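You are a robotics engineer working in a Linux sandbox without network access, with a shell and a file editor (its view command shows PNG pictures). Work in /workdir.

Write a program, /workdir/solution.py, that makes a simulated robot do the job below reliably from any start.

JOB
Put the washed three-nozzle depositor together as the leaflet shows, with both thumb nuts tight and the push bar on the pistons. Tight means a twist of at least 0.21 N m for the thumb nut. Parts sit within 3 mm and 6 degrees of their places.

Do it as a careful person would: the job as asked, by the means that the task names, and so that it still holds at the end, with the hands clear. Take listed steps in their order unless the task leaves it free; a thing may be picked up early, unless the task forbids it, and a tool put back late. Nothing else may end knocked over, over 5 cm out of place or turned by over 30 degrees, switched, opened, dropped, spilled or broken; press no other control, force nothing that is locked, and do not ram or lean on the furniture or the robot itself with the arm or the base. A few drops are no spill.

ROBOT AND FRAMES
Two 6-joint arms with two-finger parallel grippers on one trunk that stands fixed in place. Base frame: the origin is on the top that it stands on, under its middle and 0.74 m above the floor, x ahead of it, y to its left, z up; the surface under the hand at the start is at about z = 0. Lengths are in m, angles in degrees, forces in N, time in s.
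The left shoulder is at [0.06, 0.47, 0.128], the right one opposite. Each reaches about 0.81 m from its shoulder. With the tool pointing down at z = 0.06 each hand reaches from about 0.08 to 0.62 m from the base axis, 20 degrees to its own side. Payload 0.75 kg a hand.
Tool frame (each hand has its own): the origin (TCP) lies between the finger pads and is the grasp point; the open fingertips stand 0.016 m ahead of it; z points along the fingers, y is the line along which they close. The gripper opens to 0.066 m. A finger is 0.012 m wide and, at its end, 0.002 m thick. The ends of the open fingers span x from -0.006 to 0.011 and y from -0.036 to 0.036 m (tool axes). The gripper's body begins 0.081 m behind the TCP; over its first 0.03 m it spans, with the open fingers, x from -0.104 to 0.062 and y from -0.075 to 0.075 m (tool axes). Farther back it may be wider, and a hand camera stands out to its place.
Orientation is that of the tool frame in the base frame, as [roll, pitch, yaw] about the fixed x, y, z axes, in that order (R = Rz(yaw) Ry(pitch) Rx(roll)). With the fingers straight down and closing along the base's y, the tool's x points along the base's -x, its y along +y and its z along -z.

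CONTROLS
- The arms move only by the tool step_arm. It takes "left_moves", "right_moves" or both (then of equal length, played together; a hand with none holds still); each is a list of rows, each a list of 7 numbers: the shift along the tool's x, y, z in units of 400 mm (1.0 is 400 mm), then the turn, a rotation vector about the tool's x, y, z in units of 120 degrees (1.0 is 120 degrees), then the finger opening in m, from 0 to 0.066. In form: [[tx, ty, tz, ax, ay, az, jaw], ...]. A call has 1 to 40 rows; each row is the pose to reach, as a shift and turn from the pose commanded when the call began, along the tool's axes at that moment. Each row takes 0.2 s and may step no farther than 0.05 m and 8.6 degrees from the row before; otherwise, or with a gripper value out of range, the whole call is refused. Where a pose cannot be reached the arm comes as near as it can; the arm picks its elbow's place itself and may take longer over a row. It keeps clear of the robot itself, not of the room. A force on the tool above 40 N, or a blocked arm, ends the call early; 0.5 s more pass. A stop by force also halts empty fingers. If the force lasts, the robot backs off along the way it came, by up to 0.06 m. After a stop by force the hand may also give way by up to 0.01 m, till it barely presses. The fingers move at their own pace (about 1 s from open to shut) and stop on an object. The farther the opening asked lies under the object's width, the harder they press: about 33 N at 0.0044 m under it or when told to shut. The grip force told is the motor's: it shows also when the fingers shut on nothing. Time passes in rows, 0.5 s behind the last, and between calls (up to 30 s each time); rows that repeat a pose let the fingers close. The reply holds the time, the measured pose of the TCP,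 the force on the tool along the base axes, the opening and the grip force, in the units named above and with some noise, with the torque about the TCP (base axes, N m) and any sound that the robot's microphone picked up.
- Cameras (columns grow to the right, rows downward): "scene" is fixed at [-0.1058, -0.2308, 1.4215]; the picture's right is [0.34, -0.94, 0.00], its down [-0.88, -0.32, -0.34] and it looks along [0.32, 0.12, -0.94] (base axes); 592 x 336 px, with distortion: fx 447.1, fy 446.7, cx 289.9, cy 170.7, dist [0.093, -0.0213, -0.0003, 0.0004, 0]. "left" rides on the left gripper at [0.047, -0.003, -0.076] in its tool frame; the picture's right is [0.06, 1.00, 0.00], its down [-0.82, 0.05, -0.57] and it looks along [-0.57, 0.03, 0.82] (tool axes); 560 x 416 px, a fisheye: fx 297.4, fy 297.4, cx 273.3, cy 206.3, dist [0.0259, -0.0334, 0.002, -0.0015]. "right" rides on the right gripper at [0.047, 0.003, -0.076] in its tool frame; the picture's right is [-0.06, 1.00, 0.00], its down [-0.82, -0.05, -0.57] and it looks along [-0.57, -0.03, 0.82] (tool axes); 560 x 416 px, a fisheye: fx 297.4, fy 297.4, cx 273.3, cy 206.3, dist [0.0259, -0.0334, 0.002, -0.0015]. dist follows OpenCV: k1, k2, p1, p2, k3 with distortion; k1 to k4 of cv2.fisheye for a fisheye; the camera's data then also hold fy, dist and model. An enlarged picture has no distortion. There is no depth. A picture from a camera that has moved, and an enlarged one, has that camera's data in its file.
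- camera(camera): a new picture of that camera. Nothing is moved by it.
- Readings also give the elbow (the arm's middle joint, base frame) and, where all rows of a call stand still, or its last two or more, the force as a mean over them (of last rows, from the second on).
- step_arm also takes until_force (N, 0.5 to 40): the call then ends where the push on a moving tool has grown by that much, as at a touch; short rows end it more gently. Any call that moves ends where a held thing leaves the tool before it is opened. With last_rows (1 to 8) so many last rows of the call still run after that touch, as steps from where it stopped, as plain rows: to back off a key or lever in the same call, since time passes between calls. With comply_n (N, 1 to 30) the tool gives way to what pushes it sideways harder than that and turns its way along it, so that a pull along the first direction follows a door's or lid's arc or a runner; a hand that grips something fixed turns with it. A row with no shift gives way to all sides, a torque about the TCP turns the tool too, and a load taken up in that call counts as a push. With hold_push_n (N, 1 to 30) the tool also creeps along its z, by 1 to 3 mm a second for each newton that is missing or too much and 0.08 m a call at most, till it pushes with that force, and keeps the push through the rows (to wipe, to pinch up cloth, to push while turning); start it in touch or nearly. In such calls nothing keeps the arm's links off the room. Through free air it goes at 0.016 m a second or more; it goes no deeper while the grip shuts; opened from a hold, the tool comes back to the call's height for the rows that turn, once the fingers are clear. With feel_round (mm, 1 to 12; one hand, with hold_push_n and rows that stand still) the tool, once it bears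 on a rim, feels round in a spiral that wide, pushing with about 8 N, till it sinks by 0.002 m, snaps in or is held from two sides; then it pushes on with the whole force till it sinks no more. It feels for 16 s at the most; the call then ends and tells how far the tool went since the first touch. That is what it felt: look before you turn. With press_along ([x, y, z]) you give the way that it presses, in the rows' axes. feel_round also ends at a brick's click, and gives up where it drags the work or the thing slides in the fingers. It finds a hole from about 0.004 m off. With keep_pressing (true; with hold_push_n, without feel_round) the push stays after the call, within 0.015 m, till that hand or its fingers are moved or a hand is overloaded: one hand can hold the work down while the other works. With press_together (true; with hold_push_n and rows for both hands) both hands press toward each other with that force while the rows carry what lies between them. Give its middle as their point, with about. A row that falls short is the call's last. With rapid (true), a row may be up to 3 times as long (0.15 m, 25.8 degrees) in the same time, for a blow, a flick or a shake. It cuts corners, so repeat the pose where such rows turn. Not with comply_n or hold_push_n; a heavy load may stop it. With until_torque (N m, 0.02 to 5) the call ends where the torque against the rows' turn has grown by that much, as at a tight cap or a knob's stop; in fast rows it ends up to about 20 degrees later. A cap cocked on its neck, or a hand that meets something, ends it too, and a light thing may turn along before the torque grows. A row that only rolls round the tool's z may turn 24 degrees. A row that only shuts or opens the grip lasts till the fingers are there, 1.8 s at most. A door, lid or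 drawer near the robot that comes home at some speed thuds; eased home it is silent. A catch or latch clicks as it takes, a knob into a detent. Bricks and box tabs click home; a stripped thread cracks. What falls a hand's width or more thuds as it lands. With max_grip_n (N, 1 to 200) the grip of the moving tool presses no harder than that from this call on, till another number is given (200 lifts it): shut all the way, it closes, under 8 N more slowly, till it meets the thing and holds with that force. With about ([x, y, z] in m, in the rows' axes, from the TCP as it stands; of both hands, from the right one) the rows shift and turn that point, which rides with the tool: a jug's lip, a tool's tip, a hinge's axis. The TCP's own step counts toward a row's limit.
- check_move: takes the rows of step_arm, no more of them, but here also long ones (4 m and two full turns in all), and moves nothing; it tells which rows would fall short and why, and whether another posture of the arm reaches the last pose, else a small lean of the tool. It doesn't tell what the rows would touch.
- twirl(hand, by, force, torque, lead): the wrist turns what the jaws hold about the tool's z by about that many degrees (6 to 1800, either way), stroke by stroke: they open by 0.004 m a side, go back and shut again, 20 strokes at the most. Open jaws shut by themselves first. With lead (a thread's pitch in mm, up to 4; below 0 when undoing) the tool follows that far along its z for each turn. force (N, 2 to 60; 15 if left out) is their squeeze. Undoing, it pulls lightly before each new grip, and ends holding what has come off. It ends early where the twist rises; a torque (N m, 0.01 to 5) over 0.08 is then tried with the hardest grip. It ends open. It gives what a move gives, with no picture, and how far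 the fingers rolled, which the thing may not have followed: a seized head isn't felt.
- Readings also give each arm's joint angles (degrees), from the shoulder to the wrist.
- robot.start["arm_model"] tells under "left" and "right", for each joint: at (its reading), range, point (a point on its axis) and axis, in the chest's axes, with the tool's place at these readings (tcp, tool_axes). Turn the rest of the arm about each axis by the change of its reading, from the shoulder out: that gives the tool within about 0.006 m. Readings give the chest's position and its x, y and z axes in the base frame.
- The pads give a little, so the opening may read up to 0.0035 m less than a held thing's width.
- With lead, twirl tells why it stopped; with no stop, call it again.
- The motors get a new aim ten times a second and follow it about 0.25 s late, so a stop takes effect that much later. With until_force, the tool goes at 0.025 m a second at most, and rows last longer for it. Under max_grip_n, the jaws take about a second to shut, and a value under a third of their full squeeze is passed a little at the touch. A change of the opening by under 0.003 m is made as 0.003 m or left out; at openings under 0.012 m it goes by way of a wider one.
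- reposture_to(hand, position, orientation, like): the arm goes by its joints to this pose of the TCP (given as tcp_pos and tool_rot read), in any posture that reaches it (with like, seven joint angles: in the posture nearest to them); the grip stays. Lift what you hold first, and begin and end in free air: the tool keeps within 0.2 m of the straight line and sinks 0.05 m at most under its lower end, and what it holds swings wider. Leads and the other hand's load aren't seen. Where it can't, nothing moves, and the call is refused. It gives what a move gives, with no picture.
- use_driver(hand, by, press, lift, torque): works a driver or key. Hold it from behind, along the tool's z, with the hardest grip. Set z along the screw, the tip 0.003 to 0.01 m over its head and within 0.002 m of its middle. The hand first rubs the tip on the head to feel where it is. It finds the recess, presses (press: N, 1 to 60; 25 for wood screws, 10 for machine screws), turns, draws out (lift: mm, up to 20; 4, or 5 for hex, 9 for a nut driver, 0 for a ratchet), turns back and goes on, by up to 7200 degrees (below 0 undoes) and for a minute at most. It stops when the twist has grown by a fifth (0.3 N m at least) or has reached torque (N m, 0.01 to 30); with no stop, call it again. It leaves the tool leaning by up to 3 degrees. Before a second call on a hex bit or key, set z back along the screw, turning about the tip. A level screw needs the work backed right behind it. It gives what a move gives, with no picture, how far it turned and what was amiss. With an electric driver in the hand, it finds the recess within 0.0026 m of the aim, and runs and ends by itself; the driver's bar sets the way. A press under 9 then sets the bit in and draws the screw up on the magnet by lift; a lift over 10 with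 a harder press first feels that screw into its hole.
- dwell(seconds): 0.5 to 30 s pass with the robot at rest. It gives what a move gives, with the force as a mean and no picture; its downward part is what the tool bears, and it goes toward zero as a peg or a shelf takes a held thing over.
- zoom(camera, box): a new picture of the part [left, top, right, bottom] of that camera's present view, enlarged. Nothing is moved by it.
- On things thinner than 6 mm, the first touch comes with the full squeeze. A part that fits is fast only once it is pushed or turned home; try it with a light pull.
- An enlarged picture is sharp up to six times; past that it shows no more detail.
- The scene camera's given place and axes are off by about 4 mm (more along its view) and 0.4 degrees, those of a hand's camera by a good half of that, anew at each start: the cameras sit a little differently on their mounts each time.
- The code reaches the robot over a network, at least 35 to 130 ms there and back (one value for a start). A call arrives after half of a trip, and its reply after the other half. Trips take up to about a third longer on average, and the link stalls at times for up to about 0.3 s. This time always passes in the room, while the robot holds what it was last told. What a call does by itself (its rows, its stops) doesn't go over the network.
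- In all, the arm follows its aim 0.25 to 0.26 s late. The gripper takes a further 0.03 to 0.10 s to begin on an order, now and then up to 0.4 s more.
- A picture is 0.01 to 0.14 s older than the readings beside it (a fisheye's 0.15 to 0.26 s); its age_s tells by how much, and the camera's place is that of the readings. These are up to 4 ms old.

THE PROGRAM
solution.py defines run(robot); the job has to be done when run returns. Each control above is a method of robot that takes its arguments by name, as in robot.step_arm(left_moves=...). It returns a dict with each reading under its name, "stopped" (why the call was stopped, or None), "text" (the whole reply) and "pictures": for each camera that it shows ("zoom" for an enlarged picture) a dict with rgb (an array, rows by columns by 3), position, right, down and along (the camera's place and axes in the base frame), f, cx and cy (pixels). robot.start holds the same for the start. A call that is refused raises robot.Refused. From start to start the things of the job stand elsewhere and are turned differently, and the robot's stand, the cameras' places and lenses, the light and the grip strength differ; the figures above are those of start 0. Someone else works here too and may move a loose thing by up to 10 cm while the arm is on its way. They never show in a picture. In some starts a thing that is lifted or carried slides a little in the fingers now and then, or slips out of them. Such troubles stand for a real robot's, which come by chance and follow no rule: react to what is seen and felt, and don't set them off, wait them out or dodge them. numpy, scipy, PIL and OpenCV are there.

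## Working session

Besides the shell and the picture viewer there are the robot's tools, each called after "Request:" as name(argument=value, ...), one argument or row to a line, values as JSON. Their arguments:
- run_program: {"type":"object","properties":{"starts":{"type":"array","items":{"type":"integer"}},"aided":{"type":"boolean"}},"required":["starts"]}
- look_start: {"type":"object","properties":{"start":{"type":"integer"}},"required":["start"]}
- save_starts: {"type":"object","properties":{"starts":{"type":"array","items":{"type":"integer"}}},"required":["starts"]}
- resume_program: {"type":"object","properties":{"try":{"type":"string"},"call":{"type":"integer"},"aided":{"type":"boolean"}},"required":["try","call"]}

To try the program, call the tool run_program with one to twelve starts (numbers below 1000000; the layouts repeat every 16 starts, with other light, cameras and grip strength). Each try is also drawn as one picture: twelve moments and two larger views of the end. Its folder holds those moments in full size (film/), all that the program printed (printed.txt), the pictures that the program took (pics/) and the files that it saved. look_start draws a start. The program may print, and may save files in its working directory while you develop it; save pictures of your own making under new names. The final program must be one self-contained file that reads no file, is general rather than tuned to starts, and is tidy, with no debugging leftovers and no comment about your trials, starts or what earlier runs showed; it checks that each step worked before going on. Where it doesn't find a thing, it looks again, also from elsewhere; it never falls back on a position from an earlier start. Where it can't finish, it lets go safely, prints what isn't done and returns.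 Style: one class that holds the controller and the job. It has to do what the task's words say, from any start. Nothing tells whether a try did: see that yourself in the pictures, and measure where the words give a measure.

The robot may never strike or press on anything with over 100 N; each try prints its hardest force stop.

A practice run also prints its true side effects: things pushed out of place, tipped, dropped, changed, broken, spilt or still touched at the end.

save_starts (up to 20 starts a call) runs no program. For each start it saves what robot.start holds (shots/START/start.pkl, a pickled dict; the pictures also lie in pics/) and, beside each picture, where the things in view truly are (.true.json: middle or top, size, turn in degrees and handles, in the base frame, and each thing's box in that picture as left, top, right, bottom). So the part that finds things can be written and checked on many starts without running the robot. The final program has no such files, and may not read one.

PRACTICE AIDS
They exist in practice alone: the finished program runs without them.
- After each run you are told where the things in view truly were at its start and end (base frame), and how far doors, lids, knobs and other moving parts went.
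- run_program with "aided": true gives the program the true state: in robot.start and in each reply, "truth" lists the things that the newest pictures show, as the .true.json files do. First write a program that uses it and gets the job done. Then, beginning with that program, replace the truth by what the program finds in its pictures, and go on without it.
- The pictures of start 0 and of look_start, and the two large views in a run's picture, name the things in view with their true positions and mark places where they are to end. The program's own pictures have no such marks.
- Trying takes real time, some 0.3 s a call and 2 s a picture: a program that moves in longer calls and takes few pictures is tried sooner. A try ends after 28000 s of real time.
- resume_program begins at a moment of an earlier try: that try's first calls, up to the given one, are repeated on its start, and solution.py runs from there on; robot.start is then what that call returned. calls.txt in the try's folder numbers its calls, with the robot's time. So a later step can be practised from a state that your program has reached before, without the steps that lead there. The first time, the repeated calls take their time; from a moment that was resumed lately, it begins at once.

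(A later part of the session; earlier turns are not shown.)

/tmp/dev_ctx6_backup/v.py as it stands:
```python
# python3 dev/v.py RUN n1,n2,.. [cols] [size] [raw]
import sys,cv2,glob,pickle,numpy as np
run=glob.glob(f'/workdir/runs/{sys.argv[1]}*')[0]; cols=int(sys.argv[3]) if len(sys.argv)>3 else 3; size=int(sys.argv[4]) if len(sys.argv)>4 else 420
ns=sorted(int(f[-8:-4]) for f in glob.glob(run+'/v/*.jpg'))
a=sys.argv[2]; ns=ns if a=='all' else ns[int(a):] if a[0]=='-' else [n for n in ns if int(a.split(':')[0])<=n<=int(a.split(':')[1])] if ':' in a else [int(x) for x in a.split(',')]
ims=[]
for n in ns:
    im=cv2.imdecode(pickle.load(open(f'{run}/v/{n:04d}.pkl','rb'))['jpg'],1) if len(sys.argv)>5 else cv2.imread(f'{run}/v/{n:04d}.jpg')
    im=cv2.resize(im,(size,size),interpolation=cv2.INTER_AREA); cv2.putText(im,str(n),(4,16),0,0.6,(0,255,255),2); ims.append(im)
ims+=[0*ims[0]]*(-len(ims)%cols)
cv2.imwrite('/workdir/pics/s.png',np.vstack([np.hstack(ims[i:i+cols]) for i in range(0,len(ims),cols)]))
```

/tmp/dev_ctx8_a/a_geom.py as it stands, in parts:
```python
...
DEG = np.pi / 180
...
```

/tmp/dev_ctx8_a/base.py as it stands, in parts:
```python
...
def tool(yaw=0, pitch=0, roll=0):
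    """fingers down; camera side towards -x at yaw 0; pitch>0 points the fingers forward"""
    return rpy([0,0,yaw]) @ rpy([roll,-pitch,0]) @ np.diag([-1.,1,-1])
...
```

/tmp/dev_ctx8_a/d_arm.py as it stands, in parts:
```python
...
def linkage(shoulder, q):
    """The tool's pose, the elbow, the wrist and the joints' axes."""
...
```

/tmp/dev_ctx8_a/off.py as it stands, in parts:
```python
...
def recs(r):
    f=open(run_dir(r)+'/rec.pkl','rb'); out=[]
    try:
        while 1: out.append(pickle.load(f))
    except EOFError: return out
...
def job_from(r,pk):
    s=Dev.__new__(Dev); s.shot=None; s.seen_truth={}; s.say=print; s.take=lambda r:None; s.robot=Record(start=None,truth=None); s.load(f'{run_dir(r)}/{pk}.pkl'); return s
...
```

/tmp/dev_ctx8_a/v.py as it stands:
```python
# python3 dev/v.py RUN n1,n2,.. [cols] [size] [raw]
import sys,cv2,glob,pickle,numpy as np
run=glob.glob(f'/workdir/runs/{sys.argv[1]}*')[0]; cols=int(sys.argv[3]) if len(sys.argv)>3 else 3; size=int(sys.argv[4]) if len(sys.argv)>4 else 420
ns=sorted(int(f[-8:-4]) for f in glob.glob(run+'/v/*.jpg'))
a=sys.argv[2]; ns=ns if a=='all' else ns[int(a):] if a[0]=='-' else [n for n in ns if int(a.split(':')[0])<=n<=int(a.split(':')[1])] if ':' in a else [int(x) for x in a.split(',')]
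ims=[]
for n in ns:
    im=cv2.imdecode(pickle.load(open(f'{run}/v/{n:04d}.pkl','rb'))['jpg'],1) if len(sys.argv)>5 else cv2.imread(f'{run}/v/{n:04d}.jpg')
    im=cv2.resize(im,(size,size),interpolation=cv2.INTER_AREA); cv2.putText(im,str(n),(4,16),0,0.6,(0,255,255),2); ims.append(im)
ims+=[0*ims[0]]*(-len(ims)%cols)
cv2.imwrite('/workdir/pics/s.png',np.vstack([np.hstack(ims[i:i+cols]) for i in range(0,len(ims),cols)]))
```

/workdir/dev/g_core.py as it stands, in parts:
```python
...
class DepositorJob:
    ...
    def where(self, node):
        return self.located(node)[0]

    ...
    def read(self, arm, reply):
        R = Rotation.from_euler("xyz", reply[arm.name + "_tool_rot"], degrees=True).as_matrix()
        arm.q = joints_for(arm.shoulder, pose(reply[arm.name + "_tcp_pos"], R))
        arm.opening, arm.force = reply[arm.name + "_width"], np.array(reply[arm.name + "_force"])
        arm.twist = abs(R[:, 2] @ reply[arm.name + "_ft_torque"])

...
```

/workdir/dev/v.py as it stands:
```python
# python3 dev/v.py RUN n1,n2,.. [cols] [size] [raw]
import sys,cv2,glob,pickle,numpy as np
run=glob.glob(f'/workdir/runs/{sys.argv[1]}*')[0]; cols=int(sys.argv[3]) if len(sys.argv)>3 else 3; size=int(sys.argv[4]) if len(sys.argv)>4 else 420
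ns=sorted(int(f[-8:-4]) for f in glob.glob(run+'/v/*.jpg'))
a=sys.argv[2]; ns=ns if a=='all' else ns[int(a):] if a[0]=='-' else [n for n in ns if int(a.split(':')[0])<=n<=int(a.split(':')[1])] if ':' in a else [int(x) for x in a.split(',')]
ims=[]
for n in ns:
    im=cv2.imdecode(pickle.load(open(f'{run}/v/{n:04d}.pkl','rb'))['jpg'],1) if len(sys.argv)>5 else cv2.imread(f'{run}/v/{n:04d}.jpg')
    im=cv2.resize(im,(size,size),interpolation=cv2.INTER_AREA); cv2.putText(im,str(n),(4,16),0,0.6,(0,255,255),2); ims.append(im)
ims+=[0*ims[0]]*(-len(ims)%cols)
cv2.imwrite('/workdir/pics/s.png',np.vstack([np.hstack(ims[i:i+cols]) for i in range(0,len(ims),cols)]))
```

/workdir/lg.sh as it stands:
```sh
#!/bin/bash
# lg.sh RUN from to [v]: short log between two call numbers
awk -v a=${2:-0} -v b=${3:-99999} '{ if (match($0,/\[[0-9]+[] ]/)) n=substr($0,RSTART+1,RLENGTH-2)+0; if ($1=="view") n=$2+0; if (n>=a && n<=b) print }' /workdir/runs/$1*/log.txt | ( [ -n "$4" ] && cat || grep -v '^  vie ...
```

Request:
run_program(
  starts=[32,33,34,35,37,38,39,42,43,44,46,47],
  aided=true,
)

```text
start 32: the program ran to its end; ended at 1168 s after 878 calls; force stops 0; side effects: none; picture: runs/032_start32/film.png
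truly, at the start (base frame, m): depositor frame middle [0.243, 0.035, 0.086], turned 156.0 degrees; depositor nozzle middle [0.334, 0.367, 0.04], turned -87.0 degrees; depositor barrel middle [0.285, 0.257, 0.048], turned 100.0 degrees; depositor piston middle [0.382, -0.46, 0.011], turned 5.0 degrees; depositor nozzle middle [0.338, 0.306, 0.04], turned -87.0 degrees; depositor barrel middle [0.418, 0.311, 0.048], turned -87.0 degrees; depositor piston middle [0.441, -0.295, 0.074], turned 95.0 degrees; depositor nozzle middle [0.342, 0.244, 0.04], turned -87.0 degrees; depositor barrel middle [0.422, 0.244, 0.048], turned -87.0 degrees; depositor piston middle [0.525, -0.153, 0.011], turned 86.0 degrees; clamp plate middle [0.267, -0.25, 0.024], turned -88.0 degrees; push bar middle [0.343, -0.248, 0.027], turned -88.0 degrees; thumb nut middle [0.211, 0.362, 0.009], turned -14.0 degrees; thumb nut middle [0.247, 0.193, 0.012], turned -28.0 degrees; piston drainer middle [0.339, -0.248, 0.01], turned -88.0 degrees; depositor leaflet middle [0.597, 0.069, 0.133], turned -89.0 degrees
truly, at the end (base frame, m): depositor frame middle [0.279, 0.038, 0.086], turned -156.0 degrees; depositor nozzle middle [0.279, 0.038, 0.054], turned 177.0 degrees; depositor barrel middle [0.279, 0.038, 0.102], turned 139.0 degrees; depositor piston middle [0.279, 0.038, 0.142], turned 170.0 degrees; depositor nozzle middle [0.228, 0.014, 0.054], turned -77.0 degrees; depositor barrel middle [0.331, 0.061, 0.102], turned -63.0 degrees; depositor piston middle [0.331, 0.061, 0.142], turned -83.0 degrees; depositor nozzle middle [0.331, 0.061, 0.054], turned 104.0 degrees; depositor barrel middle [0.227, 0.014, 0.102], turned 177.0 degrees; depositor piston middle [0.228, 0.014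, 0.142], turned -104.0 degrees; clamp plate middle [0.279, 0.039, 0.146], turned 24.0 degrees; push bar middle [0.28, 0.037, 0.197], turned 24.0 degrees; thumb nut middle [0.186, -0.004, 0.159], turned 35.0 degrees; thumb nut middle [0.372, 0.08, 0.158], turned 28.0 degrees; barrel drainer middle [0.348, 0.308, 0.024], turned -87.0 degrees; piston drainer middle [0.339, -0.248, 0.01], turned -88.0 degrees
Setback: the piston isn't held as it was taken.
The depositor is put together.

start 33: the program ran to its end; ended at 644 s after 432 calls; force stops 0; side effects: none; picture: runs/032_start33/film.png
truly, at the start (base frame, m): depositor frame middle [0.242, 0.025, 0.086], turned -92.0 degrees; depositor nozzle middle [0.322, 0.354, 0.04], turned -87.0 degrees; depositor barrel middle [0.409, 0.463, 0.019], turned 1.0 degrees; depositor piston middle [0.375, -0.05, 0.011], turned 179.0 degrees; depositor nozzle middle [0.325, 0.292, 0.04], turned -87.0 degrees; depositor barrel middle [0.502, 0.258, 0.019], turned -89.0 degrees; depositor piston middle [0.423, -0.216, 0.074], turned 93.0 degrees; depositor nozzle middle [0.329, 0.231, 0.04], turned -87.0 degrees; depositor barrel middle [0.245, 0.212, 0.048], turned 126.0 degrees; depositor piston middle [0.451, -0.375, 0.074], turned 35.0 degrees; clamp plate middle [0.264, -0.276, 0.024], turned -84.0 degrees; push bar middle [0.34, -0.268, 0.027], turned -84.0 degrees; thumb nut middle [0.302, 0.413, 0.009], turned -69.0 degrees; thumb nut middle [0.385, 0.34, 0.017], turned 89.0 degrees; piston drainer middle [0.336, -0.268, 0.01], turned -84.0 degrees; barrel drainer middle [0.337, 0.293, 0.024], turned -87.0 degrees
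truly, at the end (base frame, m): depositor frame middle [0.242, 0.025, 0.086], turned -92.0 degrees; depositor nozzle middle [0.24, -0.032, 0.054], turned -30.0 degrees; depositor barrel middle [0.241, 0.025, 0.102], turned -17.0 degrees; depositor piston middle [0.375, -0.05, 0.011], turned 179.0 degrees; depositor nozzle middle [0.242, 0.025, 0.054], turned -120.0 degrees; depositor barrel middle [0.244, 0.08, 0.102], turned 58.0 degrees; depositor piston middle [0.423, -0.216, 0.074], turned 93.0 degrees; depositor nozzle middle [0.244, 0.08, 0.054], turned -89.0 degrees; depositor barrel middle [0.241, -0.032, 0.102], turned 123.0 degrees; depositor piston middle [0.451, -0.375, 0.074], turned 35.0 degrees; clamp plate middle [0.242, 0.025, 0.146], turned 88.0 degrees; push bar middle [0.34, -0.268, 0.027], turned -84.0 degrees; thumb nut middle [0.238, -0.077, 0.166], turned -101.0 degrees; thumb nut middle [0.298, 0.332, 0.017], turned 89.0 degrees; barrel drainer middle [0.336, 0.293, 0.024], turned -87.0 degrees; piston drainer middle [0.336, -0.268, 0.01], turned -84.0 degrees
Setback: the thumb nut is no longer where it was.
Setback: a thumb nut is out of reach.
Setback: a thumb nut is out of reach.
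Setback: a thumb nut is out of reach.
Setback: a thumb nut is out of reach.
Setback: a thumb nut is out of reach.
Setback: a thumb nut is out of reach.
Setback: a thumb nut is out of reach.
Not done: the thumb nuts, running down the first nut, running down the second nut, snugging the second nut, tightening the first nut, tightening the second nut, the pistons, the push bar.

start 34: the program did not end by itself; ended at 44 s after 38 calls; force stops 0; side effects: none; picture: runs/032_start34/film.png
truly, at the start (base frame, m): depositor frame middle [0.253, 0.025, 0.086], turned -76.0 degrees; depositor nozzle middle [0.328, 0.362, 0.04], turned -90.0 degrees; depositor barrel middle [0.501, 0.367, 0.019], turned -91.0 degrees; depositor piston middle [0.439, -0.135, 0.074], turned -77.0 degrees; depositor nozzle middle [0.328, 0.3, 0.04], turned -90.0 degrees; depositor barrel middle [0.442, 0.292, 0.048], turned 24.0 degrees; depositor piston middle [0.383, -0.465, 0.011], turned -8.0 degrees; depositor nozzle middle [0.328, 0.239, 0.04], turned -90.0 degrees; depositor barrel middle [0.268, 0.202, 0.048], turned 59.0 degrees; depositor piston middle [0.439, -0.363, 0.074], turned -164.0 degrees; clamp plate middle [0.268, -0.25, 0.024], turned -90.0 degrees; push bar middle [0.344, -0.25, 0.027], turned -90.0 degrees; thumb nut middle [0.219, 0.334, 0.01], turned 109.0 degrees; thumb nut middle [0.449, 0.217, 0.017], turned -92.0 degrees; piston drainer middle [0.34, -0.25, 0.01], turned -90.0 degrees; depositor leaflet middle [0.611, 0.051, 0.133], turned -89.0 degrees
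truly, at the end (base frame, m): depositor frame middle [0.253, 0.025, 0.086], turned -76.0 degrees; depositor nozzle middle [0.328, 0.362, 0.04], turned -90.0 degrees; depositor barrel middle [0.501, 0.367, 0.019], turned -91.0 degrees; depositor piston middle [0.439, -0.135, 0.074], turned -77.0 degrees; depositor nozzle middle [0.328, 0.3, 0.04], turned -90.0 degrees; depositor barrel middle [0.442, 0.292, 0.048], turned 24.0 degrees; depositor piston middle [0.383, -0.465, 0.011], turned -8.0 degrees; depositor nozzle middle [0.328, 0.239, 0.04], turned -90.0 degrees; depositor barrel middle [0.268, 0.202, 0.048], turned 59.0 degrees; depositor piston middle [0.439, -0.363, 0.074], turned -164.0 degrees; clamp plate middle [0.268, -0.25, 0.024], turned -90.0 degrees; push bar middle [0.344, -0.25, 0.027], turned -90.0 degrees; thumb nut middle [0.219, 0.334, 0.01], turned 109.0 degrees; thumb nut middle [0.449, 0.217, 0.017], turned -92.0 degrees; piston drainer middle [0.34, -0.25, 0.01], turned -90.0 degrees; barrel drainer middle [0.34, 0.3, 0.024], turned -90.0 degrees

start 35: the program ran to its end; ended at 2124 s after 1384 calls; force stops 0; side effects: none; picture: runs/032_start35/film.png
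truly, at the start (base frame, m): depositor frame middle [0.319, 0.038, 0.086], turned -64.0 degrees; depositor nozzle middle [0.328, 0.362, 0.04], turned -90.0 degrees; depositor barrel middle [0.408, 0.367, 0.048], turned -90.0 degrees; depositor piston middle [0.351, -0.455, 0.011], turned 179.0 degrees; depositor nozzle middle [0.328, 0.3, 0.04], turned -90.0 degrees; depositor barrel middle [0.439, 0.274, 0.048], turned -61.0 degrees; depositor piston middle [0.443, -0.236, 0.074], turned 156.0 degrees; depositor nozzle middle [0.328, 0.238, 0.04], turned -90.0 degrees; depositor barrel middle [0.236, 0.279, 0.048], turned 15.0 degrees; depositor piston middle [0.421, -0.36, 0.074], turned 165.0 degrees; clamp plate middle [0.268, -0.25, 0.024], turned -89.0 degrees; push bar middle [0.344, -0.249, 0.027], turned -89.0 degrees; thumb nut middle [0.262, 0.34, 0.017], turned -90.0 degrees; thumb nut middle [0.246, 0.41, 0.01], turned -30.0 degrees; piston drainer middle [0.34, -0.249, 0.01], turned -89.0 degrees; depositor leaflet middle [0.602, 0.032, 0.133], turned -97.0 degrees
truly, at the end (base frame, m): depositor frame middle [0.197, 0.03, 0.086], turned -65.0 degrees; depositor nozzle middle [0.197, 0.029, 0.054], turned -112.0 degrees; depositor barrel middle [0.22, -0.022, 0.102], turned -153.0 degrees; depositor piston middle [0.368, -0.001, 0.066], turned 94.0 degrees; depositor nozzle middle [0.22, -0.022, 0.054], turned -110.0 degrees; depositor barrel middle [0.197, 0.028, 0.102], turned -114.0 degrees; depositor piston middle [0.197, 0.03, 0.142], turned -170.0 degrees; depositor nozzle middle [0.173, 0.08, 0.054], turned -144.0 degrees; depositor barrel middle [0.172, 0.079, 0.102], turned -11.0 degrees; depositor piston middle [0.173, 0.08, 0.142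], turned 114.0 degrees; clamp plate middle [0.197, 0.029, 0.146], turned 115.0 degrees; push bar middle [0.344, -0.249, 0.027], turned -89.0 degrees; thumb nut middle [0.24, -0.063, 0.158], turned -121.0 degrees; thumb nut middle [0.154, 0.122, 0.158], turned -111.0 degrees; barrel drainer middle [0.338, 0.3, 0.024], turned -90.0 degrees; piston drainer middle [0.34, -0.249, 0.01], turned -89.0 degrees
Setback: the piston slipped in the hand.
Setback: a piston is missing.
Setback: a piston is missing.
Setback: a piston is missing.
Setback: a piston is missing.
Setback: a piston is missing.
Setback: a piston is missing.
Setback: a piston is missing.
Not done: the pistons, the push bar.

start 37: the program ran to its end; ended at 673 s after 427 calls; force stops 0; side effects: none; picture: runs/032_start37/film.png
truly, at the start (base frame, m): depositor frame middle [0.277, 0.025, 0.086], turned 157.0 degrees; depositor nozzle middle [0.278, 0.362, 0.04], turned -90.0 degrees; depositor barrel middle [0.448, 0.384, 0.019], turned -89.0 degrees; depositor piston middle [0.358, -0.135, 0.074], turned 170.0 degrees; depositor nozzle middle [0.278, 0.3, 0.04], turned -90.0 degrees; depositor barrel middle [0.2, 0.451, 0.02], turned 176.0 degrees; depositor piston middle [0.418, -0.346, 0.066], turned -32.0 degrees; depositor nozzle middle [0.278, 0.239, 0.04], turned -90.0 degrees; depositor barrel middle [0.395, 0.144, 0.02], turned 10.0 degrees; depositor piston middle [0.357, -0.367, 0.074], turned 156.0 degrees; clamp plate middle [0.218, -0.25, 0.024], turned -90.0 degrees; push bar middle [0.294, -0.25, 0.027], turned -90.0 degrees; thumb nut middle [0.23, 0.318, 0.017], turned 88.0 degrees; thumb nut middle [0.256, 0.19, 0.01], turned -56.0 degrees; piston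 drainer middle [0.29, -0.25, 0.01], turned -90.0 degrees; depositor leaflet middle [0.564, 0.053, 0.133], turned -93.0 degrees
truly, at the end (base frame, m): depositor frame middle [0.227, 0.032, 0.086], turned 92.0 degrees; depositor nozzle middle [0.225, 0.088, 0.054], turned -118.0 degrees; depositor barrel middle [0.227, 0.033, 0.102], turned -121.0 degrees; depositor piston middle [0.358, -0.135, 0.074], turned 170.0 degrees; depositor nozzle middle [0.227, 0.033, 0.054], turned -109.0 degrees; depositor barrel middle [0.2, 0.451, 0.02], turned 176.0 degrees; depositor piston middle [0.418, -0.346, 0.066], turned -32.0 degrees; depositor nozzle middle [0.23, -0.024, 0.054], turned -11.0 degrees; depositor barrel middle [0.23, -0.024, 0.102], turned 160.0 degrees; depositor piston middle [0.357, -0.367, 0.074], turned 156.0 degrees; clamp plate middle [0.218, -0.25, 0.024], turned -90.0 degrees; push bar middle [0.294, -0.25, 0.027], turned -90.0 degrees; thumb nut middle [0.229, 0.32, 0.017], turned 88.0 degrees; thumb nut middle [0.256, 0.191, 0.01], turned -56.0 degrees; barrel drainer middle [0.289, 0.302, 0.024], turned -90.0 degrees; piston drainer middle [0.29, -0.25, 0.01], turned -90.0 degrees
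Setback: the fingers missed the barrel.
Setback: the fingers missed the barrel.
Setback: the fingers missed the barrel.
Setback: the fingers missed the barrel.
Setback: the fingers missed the barrel.
Setback: the fingers missed the barrel.
Setback: the fingers missed the barrel.
Setback: the fingers missed the barrel.
Not done: the barrels, the clamp plate, the thumb nuts, running down the first nut, running down the second nut, snugging the second nut, tightening the first nut, tightening the second nut, the pistons, the push bar.

start 38: the program ran to its end; ended at 1247 s after 912 calls; force stops 0; side effects: none; picture: runs/032_start38/film.png
truly, at the start (base frame, m): depositor frame middle [0.282, 0.024, 0.086], turned -29.0 degrees; depositor nozzle middle [0.328, 0.362, 0.04], turned -90.0 degrees; depositor barrel middle [0.408, 0.367, 0.048], turned -90.0 degrees; depositor piston middle [0.548, -0.205, 0.011], turned -84.0 degrees; depositor nozzle middle [0.328, 0.3, 0.04], turned -90.0 degrees; depositor barrel middle [0.249, 0.395, 0.048], turned -99.0 degrees; depositor piston middle [0.368, -0.371, 0.074], turned 92.0 degrees; depositor nozzle middle [0.328, 0.239, 0.04], turned -90.0 degrees; depositor barrel middle [0.496, 0.236, 0.04], turned 20.0 degrees; depositor piston middle [0.431, -0.353, 0.074], turned -178.0 degrees; clamp plate middle [0.265, -0.25, 0.024], turned -92.0 degrees; push bar middle [0.34, -0.253, 0.027], turned -92.0 degrees; thumb nut middle [0.232, 0.337, 0.017], turned 93.0 degrees; thumb nut middle [0.221, 0.269, 0.01], turned 32.0 degrees; piston drainer middle [0.336, -0.253, 0.01], turned -92.0 degrees; depositor leaflet middle [0.604, 0.032, 0.133], turned -92.0 degrees
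truly, at the end (base frame, m): depositor frame middle [0.259, 0.044, 0.086], turned 22.0 degrees; depositor nozzle middle [0.31, 0.065, 0.054], turned 155.0 degrees; depositor barrel middle [0.207, 0.021, 0.102], turned 163.0 degrees; depositor piston middle [0.207, 0.021, 0.142], turned 6.0 degrees; depositor nozzle middle [0.207, 0.022, 0.054], turned -63.0 degrees; depositor barrel middle [0.257, 0.044, 0.102], turned -76.0 degrees; depositor piston middle [0.31, 0.064, 0.142], turned 64.0 degrees; depositor nozzle middle [0.258, 0.044, 0.054], turned -169.0 degrees; depositor barrel middle [0.31, 0.064, 0.102], turned -127.0 degrees; depositor piston middle [0.258, 0.044, 0.142], turned -64.0 degrees; clamp plate middle [0.26, 0.043, 0.146], turned 22.0 degrees; push bar middle [0.258, 0.043, 0.197], turned 22.0 degrees; thumb nut middle [0.164, 0.005, 0.158], turned 51.0 degrees; thumb nut middle [0.353, 0.083, 0.158], turned -24.0 degrees; barrel drainer middle [0.338, 0.3, 0.024], turned -90.0 degrees; piston drainer middle [0.336, -0.253, 0.01], turned -92.0 degrees
The depositor is put together.

start 39: the program ran to its end; ended at 1013 s after 803 calls; force stops 0; side effects: none; picture: runs/032_start39/film.png
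truly, at the start (base frame, m): depositor frame middle [0.233, 0.014, 0.086], turned 6.0 degrees; depositor nozzle middle [0.328, 0.362, 0.04], turned -90.0 degrees; depositor barrel middle [0.265, 0.452, 0.019], turned 1.0 degrees; depositor piston middle [0.352, -0.375, 0.074], turned -16.0 degrees; depositor nozzle middle [0.328, 0.3, 0.04], turned -90.0 degrees; depositor barrel middle [0.408, 0.3, 0.048], turned -90.0 degrees; depositor piston middle [0.406, -0.15, 0.074], turned -91.0 degrees; depositor nozzle middle [0.328, 0.239, 0.04], turned -90.0 degrees; depositor barrel middle [0.497, 0.23, 0.02], turned 90.0 degrees; depositor piston middle [0.434, -0.316, 0.074], turned 179.0 degrees; clamp plate middle [0.267, -0.255, 0.024], turned -93.0 degrees; push bar middle [0.343, -0.259, 0.027], turned -93.0 degrees; thumb nut middle [0.445, 0.382, 0.017], turned -60.0 degrees; thumb nut middle [0.333, 0.191, 0.01], turned -42.0 degrees; piston drainer middle [0.339, -0.259, 0.01], turned -93.0 degrees; depositor leaflet middle [0.602, -0.009, 0.133], turned -90.0 degrees
truly, at the end (base frame, m): depositor frame middle [0.241, 0.012, 0.086], turned 40.0 degrees; depositor nozzle middle [0.241, 0.011, 0.054], turned 163.0 degrees; depositor barrel middle [0.285, 0.047, 0.102], turned -35.0 degrees; depositor piston middle [0.199, -0.025, 0.142], turned 37.0 degrees; depositor nozzle middle [0.199, -0.024, 0.054], turned -49.0 degrees; depositor barrel middle [0.2, -0.025, 0.102], turned -157.0 degrees; depositor piston middle [0.242, 0.011, 0.142], turned -72.0 degrees; depositor nozzle middle [0.284, 0.047, 0.054], turned -95.0 degrees; depositor barrel middle [0.241, 0.011, 0.102], turned 116.0 degrees; depositor piston middle [0.285, 0.047, 0.142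], turned -122.0 degrees; clamp plate middle [0.242, 0.012, 0.146], turned 40.0 degrees; push bar middle [0.243, 0.011, 0.197], turned -140.0 degrees; thumb nut middle [0.163, -0.054, 0.158], turned -23.0 degrees; thumb nut middle [0.32, 0.077, 0.158], turned 163.0 degrees; barrel drainer middle [0.338, 0.301, 0.024], turned -90.0 degrees; piston drainer middle [0.339, -0.259, 0.01], turned -93.0 degrees
Setback: the clamp plate slipped in the hand.
The depositor is put together.

start 42: the program ran to its end; ended at 1398 s after 939 calls; force stops 0; side effects: none; picture: runs/032_start42/film.png
truly, at the start (base frame, m): depositor frame middle [0.242, 0.029, 0.086], turned 34.0 degrees; depositor nozzle middle [0.328, 0.362, 0.04], turned -90.0 degrees; depositor barrel middle [0.514, 0.376, 0.019], turned -93.0 degrees; depositor piston middle [0.414, -0.13, 0.074], turned 93.0 degrees; depositor nozzle middle [0.328, 0.3, 0.04], turned -90.0 degrees; depositor barrel middle [0.408, 0.3, 0.048], turned -90.0 degrees; depositor piston middle [0.54, -0.343, 0.011], turned 90.0 degrees; depositor nozzle middle [0.328, 0.238, 0.04], turned -90.0 degrees; depositor barrel middle [0.408, 0.233, 0.048], turned -90.0 degrees; depositor piston middle [0.4, -0.353, 0.074], turned 84.0 degrees; clamp plate middle [0.264, -0.251, 0.024], turned -89.0 degrees; push bar middle [0.34, -0.249, 0.027], turned -89.0 degrees; thumb nut middle [0.221, 0.377, 0.01], turned -128.0 degrees; thumb nut middle [0.249, 0.287, 0.017], turned -156.0 degrees; piston drainer middle [0.336, -0.249, 0.01], turned -89.0 degrees; barrel drainer middle [0.34, 0.3, 0.024], turned -90.0 degrees
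truly, at the end (base frame, m): depositor frame middle [0.241, 0.035, 0.086], turned 39.0 degrees; depositor nozzle middle [0.197, 0.0, 0.054], turned -80.0 degrees; depositor barrel middle [0.285, 0.069, 0.102], turned -125.0 degrees; depositor piston middle [0.241, 0.035, 0.142], turned 124.0 degrees; depositor nozzle middle [0.241, 0.034, 0.054], turned -155.0 degrees; depositor barrel middle [0.241, 0.034, 0.102], turned -174.0 degrees; depositor piston middle [0.198, 0.0, 0.142], turned -126.0 degrees; depositor nozzle middle [0.284, 0.07, 0.054], turned -96.0 degrees; depositor barrel middle [0.198, -0.001, 0.102], turned -159.0 degrees; depositor piston middle [0.285, 0.07, 0.142], turned 47.0 degrees; clamp plate middle [0.24, 0.035, 0.146], turned 39.0 degrees; push bar middle [0.241, 0.036, 0.197], turned 39.0 degrees; thumb nut middle [0.32, 0.099, 0.158], turned -179.0 degrees; thumb nut middle [0.161, -0.029, 0.158], turned 156.0 degrees; barrel drainer middle [0.337, 0.301, 0.024], turned -91.0 degrees; piston drainer middle [0.336, -0.249, 0.01], turned -89.0 degrees
Setback: the thumb nut won't go into its place.
Setback: the piston is no longer where it was.
Setback: the piston is no longer where it was.
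The depositor is put together.

start 43: the program ran to its end; ended at 2265 s after 1478 calls; force stops 1, the hardest at 52 N; side effects: none; picture: runs/032_start43/film.png
truly, at the start (base frame, m): depositor frame middle [0.227, 0.029, 0.086], turned -27.0 degrees; depositor nozzle middle [0.322, 0.37, 0.04], turned -86.0 degrees; depositor barrel middle [0.375, 0.461, 0.019], turned -177.0 degrees; depositor piston middle [0.324, -0.136, 0.074], turned -98.0 degrees; depositor nozzle middle [0.326, 0.308, 0.04], turned -86.0 degrees; depositor barrel middle [0.438, 0.377, 0.048], turned 30.0 degrees; depositor piston middle [0.434, -0.049, 0.011], turned -6.0 degrees; depositor nozzle middle [0.331, 0.247, 0.04], turned -86.0 degrees; depositor barrel middle [0.492, 0.301, 0.019], turned 94.0 degrees; depositor piston middle [0.517, -0.432, 0.011], turned -124.0 degrees; clamp plate middle [0.268, -0.25, 0.024], turned -90.0 degrees; push bar middle [0.344, -0.25, 0.027], turned -90.0 degrees; thumb nut middle [0.259, 0.218, 0.017], turned 7.0 degrees; thumb nut middle [0.26, 0.398, 0.017], turned 140.0 degrees; piston drainer middle [0.34, -0.25, 0.01], turned -90.0 degrees; barrel drainer middle [0.338, 0.309, 0.024], turned -86.0 degrees
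truly, at the end (base frame, m): depositor frame middle [0.204, 0.038, 0.086], turned -66.0 degrees; depositor nozzle middle [0.181, 0.089, 0.054], turned -122.0 degrees; depositor barrel middle [0.182, 0.088, 0.102], turned 54.0 degrees; depositor piston middle [0.182, 0.09, 0.142], turned -63.0 degrees; depositor nozzle middle [0.226, -0.014, 0.054], turned 29.0 degrees; depositor barrel middle [0.226, -0.014, 0.102], turned -33.0 degrees; depositor piston middle [0.226, -0.013, 0.142], turned 166.0 degrees; depositor nozzle middle [0.205, 0.038, 0.054], turned -32.0 degrees; depositor barrel middle [0.205, 0.037, 0.102], turned 160.0 degrees; depositor piston middle [0.205, 0.039, 0.142], turned -105.0 degrees; clamp plate middle [0.204, 0.039, 0.146], turned 114.0 degrees; push bar middle [0.205, 0.04, 0.197], turned 113.0 degrees; thumb nut middle [0.245, -0.055, 0.158], turned -85.0 degrees; thumb nut middle [0.163, 0.131, 0.158], turned 55.0 degrees; barrel drainer middle [0.335, 0.309, 0.024], turned -87.0 degrees; piston drainer middle [0.34, -0.25, 0.01], turned -90.0 degrees
Setback: the thumb nut isn't held as it was taken.
Setback: the piston isn't held as it was taken.
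Setback: a piston is missing.
Setback: a piston is missing.
Setback: a piston is missing.
Setback: a piston is missing.
Setback: a piston is missing.
Setback: a piston is missing.
The depositor is put together.

start 44: the program ran to its end; ended at 1354 s after 977 calls; force stops 0; side effects: none; picture: runs/032_start44/film.png
truly, at the start (base frame, m): depositor frame middle [0.226, 0.046, 0.086], turned 173.0 degrees; depositor nozzle middle [0.329, 0.376, 0.04], turned -91.0 degrees; depositor barrel middle [0.41, 0.38, 0.048], turned -91.0 degrees; depositor piston middle [0.432, -0.038, 0.011], turned -176.0 degrees; depositor nozzle middle [0.328, 0.315, 0.04], turned -91.0 degrees; depositor barrel middle [0.435, 0.277, 0.048], turned 74.0 degrees; depositor piston middle [0.396, -0.455, 0.011], turned -9.0 degrees; depositor nozzle middle [0.327, 0.253, 0.04], turned -91.0 degrees; depositor barrel middle [0.454, 0.108, 0.04], turned 154.0 degrees; depositor piston middle [0.527, -0.317, 0.011], turned -100.0 degrees; clamp plate middle [0.274, -0.231, 0.024], turned -95.0 degrees; push bar middle [0.35, -0.237, 0.027], turned -95.0 degrees; thumb nut middle [0.219, 0.329, 0.011], turned 161.0 degrees; thumb nut middle [0.243, 0.242, 0.017], turned -3.0 degrees; depositor leaflet middle [0.609, -0.017, 0.133], turned -94.0 degrees; piston drainer middle [0.346, -0.237, 0.01], turned -95.0 degrees
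truly, at the end (base frame, m): depositor frame middle [0.227, 0.063, 0.086], turned -168.0 degrees; depositor nozzle middle [0.228, 0.062, 0.054], turned 179.0 degrees; depositor barrel middle [0.228, 0.062, 0.102], turned -90.0 degrees; depositor piston middle [0.228, 0.063, 0.142], turned 15.0 degrees; depositor nozzle middle [0.172, 0.051, 0.054], turned -108.0 degrees; depositor barrel middle [0.172, 0.051, 0.102], turned -37.0 degrees; depositor piston middle [0.282, 0.075, 0.142], turned -125.0 degrees; depositor nozzle middle [0.282, 0.074, 0.054], turned 149.0 degrees; depositor barrel middle [0.281, 0.075, 0.102], turned -71.0 degrees; depositor piston middle [0.173, 0.051, 0.142], turned 110.0 degrees; clamp plate middle [0.227, 0.062, 0.146], turned 12.0 degrees; push bar middle [0.228, 0.063, 0.197], turned -168.0 degrees; thumb nut middle [0.327, 0.084, 0.158], turned -167.0 degrees; thumb nut middle [0.127, 0.041, 0.158], turned -79.0 degrees; barrel drainer middle [0.337, 0.315, 0.024], turned -91.0 degrees; piston drainer middle [0.346, -0.237, 0.01], turned -95.0 degrees
Setback: the piston is no longer where it was.
Setback: the piston is no longer where it was.
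Setback: the frame doesn't show where it was.
The depositor is put together.

start 46: the program did not end by itself; ended at 47 s after 38 calls; force stops 0; side effects: none; picture: runs/032_start46/film.png
truly, at the start (base frame, m): depositor frame middle [0.287, 0.036, 0.086], turned -169.0 degrees; depositor nozzle middle [0.32, 0.367, 0.04], turned -88.0 degrees; depositor barrel middle [0.226, 0.456, 0.019], turned -171.0 degrees; depositor piston middle [0.447, -0.127, 0.074], turned -133.0 degrees; depositor nozzle middle [0.322, 0.306, 0.04], turned -88.0 degrees; depositor barrel middle [0.494, 0.311, 0.02], turned 87.0 degrees; depositor piston middle [0.447, -0.206, 0.074], turned -33.0 degrees; depositor nozzle middle [0.324, 0.244, 0.04], turned -88.0 degrees; depositor barrel middle [0.457, 0.145, 0.02], turned -173.0 degrees; depositor piston middle [0.34, -0.129, 0.074], turned -74.0 degrees; clamp plate middle [0.268, -0.25, 0.024], turned -90.0 degrees; push bar middle [0.344, -0.25, 0.027], turned -90.0 degrees; thumb nut middle [0.226, 0.314, 0.017], turned 160.0 degrees; thumb nut middle [0.257, 0.229, 0.017], turned -114.0 degrees; barrel drainer middle [0.334, 0.306, 0.024], turned -88.0 degrees; piston drainer middle [0.34, -0.25, 0.01], turned -90.0 degrees
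truly, at the end (base frame, m): depositor frame middle [0.287, 0.036, 0.086], turned -169.0 degrees; depositor nozzle middle [0.32, 0.367, 0.04], turned -88.0 degrees; depositor barrel middle [0.226, 0.456, 0.019], turned -171.0 degrees; depositor piston middle [0.447, -0.127, 0.074], turned -133.0 degrees; depositor nozzle middle [0.322, 0.306, 0.04], turned -88.0 degrees; depositor barrel middle [0.494, 0.311, 0.02], turned 87.0 degrees; depositor piston middle [0.447, -0.206, 0.074], turned -33.0 degrees; depositor nozzle middle [0.324, 0.244, 0.04], turned -88.0 degrees; depositor barrel middle [0.457, 0.145, 0.02], turned -173.0 degrees; depositor piston middle [0.34, -0.129, 0.074], turned -74.0 degrees; clamp plate middle [0.268, -0.25, 0.024], turned -90.0 degrees; push bar middle [0.344, -0.25, 0.027], turned -90.0 degrees; thumb nut middle [0.226, 0.314, 0.017], turned 160.0 degrees; thumb nut middle [0.257, 0.229, 0.017], turned -114.0 degrees; piston drainer middle [0.34, -0.25, 0.01], turned -90.0 degrees; barrel drainer middle [0.334, 0.306, 0.024], turned -88.0 degrees

start 47: the program ran to its end; ended at 1712 s after 1011 calls; force stops 0; side effects: none; picture: runs/032_start47/film.png
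truly, at the start (base frame, m): depositor frame middle [0.325, 0.023, 0.086], turned -18.0 degrees; depositor nozzle middle [0.328, 0.362, 0.04], turned -90.0 degrees; depositor barrel middle [0.502, 0.369, 0.019], turned 88.0 degrees; depositor piston middle [0.421, -0.463, 0.011], turned -2.0 degrees; depositor nozzle middle [0.328, 0.3, 0.04], turned -90.0 degrees; depositor barrel middle [0.504, 0.295, 0.019], turned -88.0 degrees; depositor piston middle [0.445, -0.23, 0.074], turned -55.0 degrees; depositor nozzle middle [0.328, 0.239, 0.04], turned -90.0 degrees; depositor barrel middle [0.437, 0.139, 0.019], turned 11.0 degrees; depositor piston middle [0.364, -0.459, 0.011], turned 23.0 degrees; clamp plate middle [0.268, -0.25, 0.024], turned -90.0 degrees; push bar middle [0.344, -0.25, 0.027], turned -90.0 degrees; thumb nut middle [0.246, 0.41, 0.01], turned 80.0 degrees; thumb nut middle [0.253, 0.216, 0.017], turned -37.0 degrees; depositor leaflet middle [0.605, 0.049, 0.133], turned -91.0 degrees; piston drainer middle [0.34, -0.25, 0.01], turned -90.0 degrees
truly, at the end (base frame, m): depositor frame middle [0.229, 0.007, 0.086], turned -45.0 degrees; depositor nozzle middle [0.189, 0.046, 0.054], turned -135.0 degrees; depositor barrel middle [0.189, 0.047, 0.102], turned -121.0 degrees; depositor piston middle [0.421, -0.463, 0.011], turned -2.0 degrees; depositor nozzle middle [0.228, 0.007, 0.054], turned -75.0 degrees; depositor barrel middle [0.227, 0.007, 0.102], turned 1.0 degrees; depositor piston middle [0.445, -0.23, 0.074], turned -55.0 degrees; depositor nozzle middle [0.268, -0.033, 0.054], turned -90.0 degrees; depositor barrel middle [0.269, -0.033, 0.102], turned 14.0 degrees; depositor piston middle [0.364, -0.459, 0.011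], turned 23.0 degrees; clamp plate middle [0.228, 0.008, 0.146], turned 134.0 degrees; push bar middle [0.344, -0.25, 0.027], turned -90.0 degrees; thumb nut middle [0.3, -0.065, 0.166], turned 156.0 degrees; thumb nut middle [0.327, 0.247, 0.017], turned -36.0 degrees; barrel drainer middle [0.34, 0.3, 0.024], turned -90.0 degrees; piston drainer middle [0.34, -0.25, 0.01], turned -90.0 degrees
Setback: the frame isn't where it was put.
Setback: the thumb nut is no longer where it was.
Setback: a thumb nut is missing.
Setback: a thumb nut is missing.
Setback: a thumb nut is missing.
Setback: a thumb nut is missing.
Setback: a thumb nut is missing.
Setback: a thumb nut is missing.
Setback: a thumb nut is missing.
Not done: the thumb nuts, running down the first nut, running down the second nut, snugging the second nut, tightening the first nut, tightening the second nut, the pistons, the push bar.
```

```bash
cd /workdir
free -m; for s in 34 46; do ls runs/032_start$s | tr '\n' ' '; tail -c 600 runs/032_start$s/printed.txt; W=150 ./lg.sh 032_start$s | tail -8; done; dmesg 2>/dev/null | tail -5
```

```text
               total        used        free      shared  buff/cache   available
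Mem:            3984         353        3221          13         642        3630
Swap:              0           0           0
calls.txt film film.png log.txt pics printed.txt rec.pkl solution.py v [0 t0] SURVEY None
 found barrel drainer [332 299 24] tilt 0 sup 0.74 fill 0.92 | off 8 tilt 0
 found piston drainer [ 340 -248 9] tilt 0 sup 0.84 fill 0.68 | off 2 tilt 0
calls.txt film film.png log.txt pics printed.txt rec.pkl solution.py v [0 t0] SURVEY None
 found barrel drainer [338 305 24] tilt 0 sup 0.79 fill 0.92 | off 5 tilt 0
 found piston drainer [ 334 -254 9] tilt 0 sup 0.83 fill 0.73 | off 8 tilt 0
```

```bash
cd /workdir; W=230 ./lg.sh 032_start37 255 330 | grep -v found | head -24; echo; W=200 ./lg.sh 032_start35 40 1100| grep -E "PICK piston|SETBACK|SURVEY|surveyed|SEAT . piston|left the" | tail -22; sed -n 60,110p dev/c_vision.py
```

```text
[256 t345] SEAT True barrel est [226.89 -22.12 101.97] tilt 0.0 yaw 91.6 T[0.23, -0.024, 0.102] tilt 180 yaw 160.0
[256 t345] PICK barrel left tilt 60 z 48 cost 1.55 from [491.45 381.88 19.21] 90 to [225.36 33.87 61.99] 
[263 t356] picked True 0.0392
(-0.6 -0.1 18.0|4) (0.2 -0.1 13.3|4) (-0.1 -0.8 10.3|5) (-0.1 -0.6 6.7|3) (-0.1 -0.6 3.9|6) (0.1 -0.5 1.9|7) (-0.1 -0.5 2.0|10) (-0.3 -0.1 1.7|13) [281 t375] lowered 1.7 elbow 88
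[285 t380] SEAT True barrel est [225.57 32.66 101.98] tilt 0.0 yaw 91.7 T[0.227, 0.033, 0.102] tilt 180 yaw -121.0
[285 t380] PICK barrel left tilt -75 z 48 cost 5.47 from [206.59 492.1 18.4 ] 90 to [223.92 88.65 61.99] 
 [290] step_arm: left hand out of reach, approached as far as the arm can: row 3 (row 3: the arm would meet the robot's body; short by 0.006 m and 0.0 degrees) | stops so far: 1
[292 t398] SETBACK Setback('the fingers missed the barrel')
[292 t398] saved sb292.pkl
[293 t400] SURVEY [206.59 492.1 18.4 ]
[303 t417] surveyed; missing []
[303 t417] PICK barrel left tilt -90 z 64 cost 5.12 from [206.14 490.78 19.8 ] 90 to [224.34 88.89 61.99] 
 [308] step_arm: left hand out of reach, approached as far as the arm can: row 2 (row 2: the arm would meet the robot's body; short by 0.009 m and 0.0 degrees) | stops so far: 1
[310 t426] SETBACK Setback('the fingers missed the barrel')
[310 t426] saved sb310.pkl
[311 t429] SURVEY [206.14 490.78 19.8 ]
[323 t451] surveyed; missing []
[323 t451] PICK barrel left tilt -90 z 64 cost 5.28 from [206.43 491.84 19.62] 90 to [223.71 86.27 62.01] 
 [328] step_arm: left hand out of reach, approached as far as the arm can: row 1 (row 1: the arm would meet the robot's body; short by 0.005 m and 0.0 degrees) | stops so far: 1
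[330 t466] SETBACK Setback('the fingers missed the barrel')
[330 t466] saved sb330.pkl

[629 t820] PICK piston right tilt 30 z 104 cost 0.36 from [ 425.41 -361.09 7.93] 0 to [176.84 80.25 76.05] 
[673 t869] PICK piston right tilt -30 z 104 cost 0.28 from [ 447.53 -237.19 7.87] 0 to [200.53 29.9 76.04] 
[714 t913] PICK piston right tilt 45 z 36 cost 2.82 from [ 356.53 -390.16 12.11] 94 to [ 425. -450. 0.] TABLE 0
[736 t955] PICK piston right tilt -15 z 104 cost 0.08 from [ 426.8 -449.55 -0.26] 0 to [225.24 -19.87 76.05] 
[745 t969] SETBACK Setback('the piston slipped in the hand')
[747 t974] SURVEY [ 426.8 -449.55 -0.26]
[748 t975] surveyed; missing []
[755 t994] SURVEY [375.86 2.26 21.44]
[843 t1155] surveyed; missing ['piston']
[843 t1155] SETBACK Setback('a piston is missing')
[844 t1157] SURVEY [375.86 2.26 21.44]
[932 t1320] surveyed; missing ['piston']
[932 t1320] SETBACK Setback('a piston is missing')
[933 t1322] SURVEY [375.86 2.26 21.44]
[1023 t1483] surveyed; missing ['piston']
[1023 t1483] SETBACK Setback('a piston is missing')
[1024 t1485] SURVEY [375.86 2.26 21.44]
    keep[keep] = ~blocked(camera[:3, 3], points[keep], bodies)
    index, at = index[keep], at[keep]
    length = np.linalg.norm(project(view, camera, apply(T, edges[index, :3] + edges[index, 3:6]))[0] - at, axis=1)
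    share = np.minimum(length / max(pitch, length.sum() / most), 1)
    index = index[np.diff(np.floor(np.cumsum(share) + 0.5), prepend=0) > 0]
    return index


def edge_normals(view, camera, T, rows):
    """Places, pixels and outward normals in the picture of edge rows."""
    points = apply(T, rows[:, :3])
    at = project(view, camera, points)[0]
    along = unit(project(view, camera, points + 0.01 * rows[:, 3:6] @ T[:3, :3].T)[0] - at)
    out = project(view, camera, points + 0.1 * MM * rows[:, 12:15] @ T[:3, :3].T)[0] - at
    normal = along[:, ::-1] * [1, -1]
    return points, at, normal * np.where((normal * out).sum(axis=1) < 0, -1, 1)[:, None]


def direction_fields(view, blur):
    """For each ink, at half size: where edges run which way, as cosine and sine of twice the angle."""
    if 0 not in view.fields:
        gx, gy = (cv2.Sobel(view.rgb, cv2.CV_32F, *order, scale=1 / 8) for order in ((1, 0), (0, 1)))
        layers = []
        for ink, mix in enumerate(INKS):
            if ink in (RED, BLUE):
                x, y = gx @ mix, gy @ mix
                xx, xy, yy = x * x, x * y, y * y
            else:
                if ink != ANY:
                    layers.append(layers[ANY])
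                    continue
                mean = np.full(3, 1 / 3, np.float32)
                xx, xy, yy = (gx * gx) @ mean, (gx * gy) @ mean, (gy * gy) @ mean
            norm = xx + yy + 30
            layers.append(cv2.resize(np.dstack([(xx - yy) / norm, 2 * xy / norm]), None, fx=0.5, fy=0.5, interpolation=cv2.INTER_AREA))
        view.fields[0] = layers
    if blur not in view.fields:
        padded = [cv2.copyMakeBorder(cv2.GaussianBlur(layer, (0, 0), blur / 2), 1, 1, 1, 1, cv2.BORDER_CONSTANT, value=0)
                  for layer in view.fields[0]]
        view.fields[blur] = np.stack(padded) * np.float32(np.hypot(1, blur / 2))
    return view.fields[blur]


def edge_agreement(view, pixels, normal, ink, blur):
    """How well edges of the picture lie at the pixels (..., n, 2) and across the normals."""
    fields = direction_fields(view, blur)
    rows, columns = fields.shape[1:3]
    u = np.clip(pixels[..., 0] * 0.5 + 1.25, 0, columns - 1).astype(np.int32)
    v = np.clip(pixels[..., 1] * 0.5 + 1.25, 0, rows - 1).astype(np.int32)
    found = fields.reshape(-1, 2).view(np.complex64)[:, 0].take((ink * rows + v) * columns + u)
    nx, ny = normal[..., 0].astype(np.float32), normal[..., 1].astype(np.float32)
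```

```bash
cd /workdir; W=230 ./lg.sh 032_start37 330 430 | grep -E "PICK|reach" | cut -c1-175 | sed 's/step_arm: left hand out of reach, approached as far as the arm can//'; cat > /tmp/t3.py <<'EOF'
exec(open('/workdir/dev/off.py').read())
s=job_from('032_start37','sb292'); a=s.left
R=recs('032_start37')
for d0,d in zip(R,R[1:]):
    if d['stopped']:
      for e in (d0,d):
        T=linkage(a.shoulder,e['q']).tool; print(e['n'],np.round(e['q']/DEG),np.round(T[:3,3]*1e3),'x',T[:3,0],'z',T[:3,2])
print(a.errors[:6]/DEG, s.where(a)[:3,3]*1e3-linkage(a.shoulder,a.q).tool[:3,3]*1e3)
EOF
python3 /tmp/t3.py; python3 dev/v.py 032_start37 288,296,299 3 400
```

```text
[342 t489] PICK barrel left tilt -90 z 64 cost 5.48 from [200.1 411.42 19.9 ] 90 to [224.31 86.58 62.01] 
 [348] : row 3 (row 3: the arm would meet the robot's body; short by 0.011 m and 0.0 degrees) | stops so far:
[361 t525] PICK barrel left tilt -90 z 64 cost 5.70 from [206.22 491.06 19.05] 90 to [228.41 88.46 62. ] 
 [366] : row 2 (row 2: the arm would meet the robot's body; short by 0.01 m and 0.0 degrees) | stops so far: 
[381 t577] PICK barrel left tilt -75 z 48 cost 5.70 from [206.53 491.46 19.32] 90 to [224.69 86.28 62.03] 
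 [386] : row 2 (row 2: the arm would meet the robot's body; short by 0.005 m and 0.0 degrees) | stops so far:
[399 t609] PICK barrel left tilt 75 z 64 cost 6.34 from [199.65 411.47 19.6 ] 90 to [224.25 85.85 62.04] 
 [404] : row 3 (row 3: the arm would meet the robot's body; short by 0.007 m and 0.0 degrees) | stops so far:
[419 t654] PICK barrel left tilt -90 z 48 cost 7.13 from [206.49 491.24 19.68] 90 to [224.35 86.34 62.04] 
 [424] : row 2 (row 2: the arm would meet the robot's body; short by 0.007 m and 0.0 degrees) | stops so far:
87 [-68.  25.  87.  12.  59. -53.] [278.  31.  63.] x [-0.91  0.35 -0.23] z [ 0.22 -0.07 -0.97]
88 [-65.  22.  93.   2.  51. -20.] [267.  33.  60.] x [-0.67  0.71 -0.22] z [ 0.12 -0.2  -0.97]
90 [-66.  22.  94.   5.  51. -25.] [268.  34.  60.] x [-0.69  0.68 -0.24] z [ 0.16 -0.18 -0.97]
91 [-66.  22.  94.   6.  51. -25.] [268.  33.  60.] x [-0.69  0.68 -0.24] z [ 0.16 -0.18 -0.97]
289 [-26. -14. 141.   8.  74.  65.] [211. 426.  68.] x [0.1  0.96 0.25] z [-0.26  0.27 -0.93]
290 [-25. -12. 143.   8.  70.  64.] [208. 429.  51.] x [0.1  0.96 0.25] z [-0.26  0.27 -0.93]
307 [-13. -17. 143.  -3.  70.  81.] [210. 424.  63.] x [ 0.04  1.   -0.01] z [-0.28  0.01 -0.96]
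308 [-13. -17. 144.  -4.  68.  81.] [209. 424.  57.] x [ 0.04  1.   -0.01] z [-0.28  0.01 -0.96]
327 [-14. -17. 144.  -4.  69.  80.] [208. 421.  62.] x [ 0.04  1.   -0.01] z [-0.28  0.01 -0.96]
328 [-14. -17. 144.  -4.  68.  80.] [208. 420.  58.] x [ 0.04  1.   -0.01] z [-0.28  0.   -0.96]
347 [  2. -17. 144.   1.  70. -87.] [214. 478.  63.] x [-0.03 -1.    0.01] z [-0.28  0.   -0.96]
348 [  2. -16. 145.   1.  67. -87.] [212. 478.  51.] x [-0.03 -1.    0.01] z [-0.27  0.   -0.96]
365 [-13. -17. 143.  -4.  70.  80.] [210. 422.  64.] x [ 0.03  1.   -0.  ] z [-0.28  0.01 -0.96]
366 [-14. -17. 144.  -4.  69.  80.] [208. 422.  60.] x [ 0.03  1.   -0.  ] z [-0.28  0.01 -0.96]
385 [-26. -15. 141.   8.  74.  64.] [210. 426.  69.] x [0.11 0.96 0.26] z [-0.25  0.27 -0.93]
386 [-26. -14. 143.   8.  72.  64.] [207. 428.  61.] x [0.11 0.96 0.25] z [-0.25  0.27 -0.93]
403 [ 17. -14. 142. -11.  73. 112.] [216. 481.  65.] x [-0.04  0.96 -0.27] z [-0.28 -0.27 -0.92]
404 [ 16. -13. 144. -11.  70. 112.] [213. 477.  53.] x [-0.04  0.96 -0.27] z [-0.28 -0.27 -0.92]
423 [ -9. -18. 144.  -2.  70.  84.] [210. 438.  63.] x [ 0.04  1.   -0.01] z [-0.28  0.   -0.96]
424 [ -9. -17. 145.  -2.  68.  84.] [208. 439.  56.] x [ 0.03  1.   -0.01] z [-0.28  0.   -0.96]
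[-0.74 -0.27  0.13  0.68 -1.08  1.46] [ 3.75 -0.65 -1.84]
```

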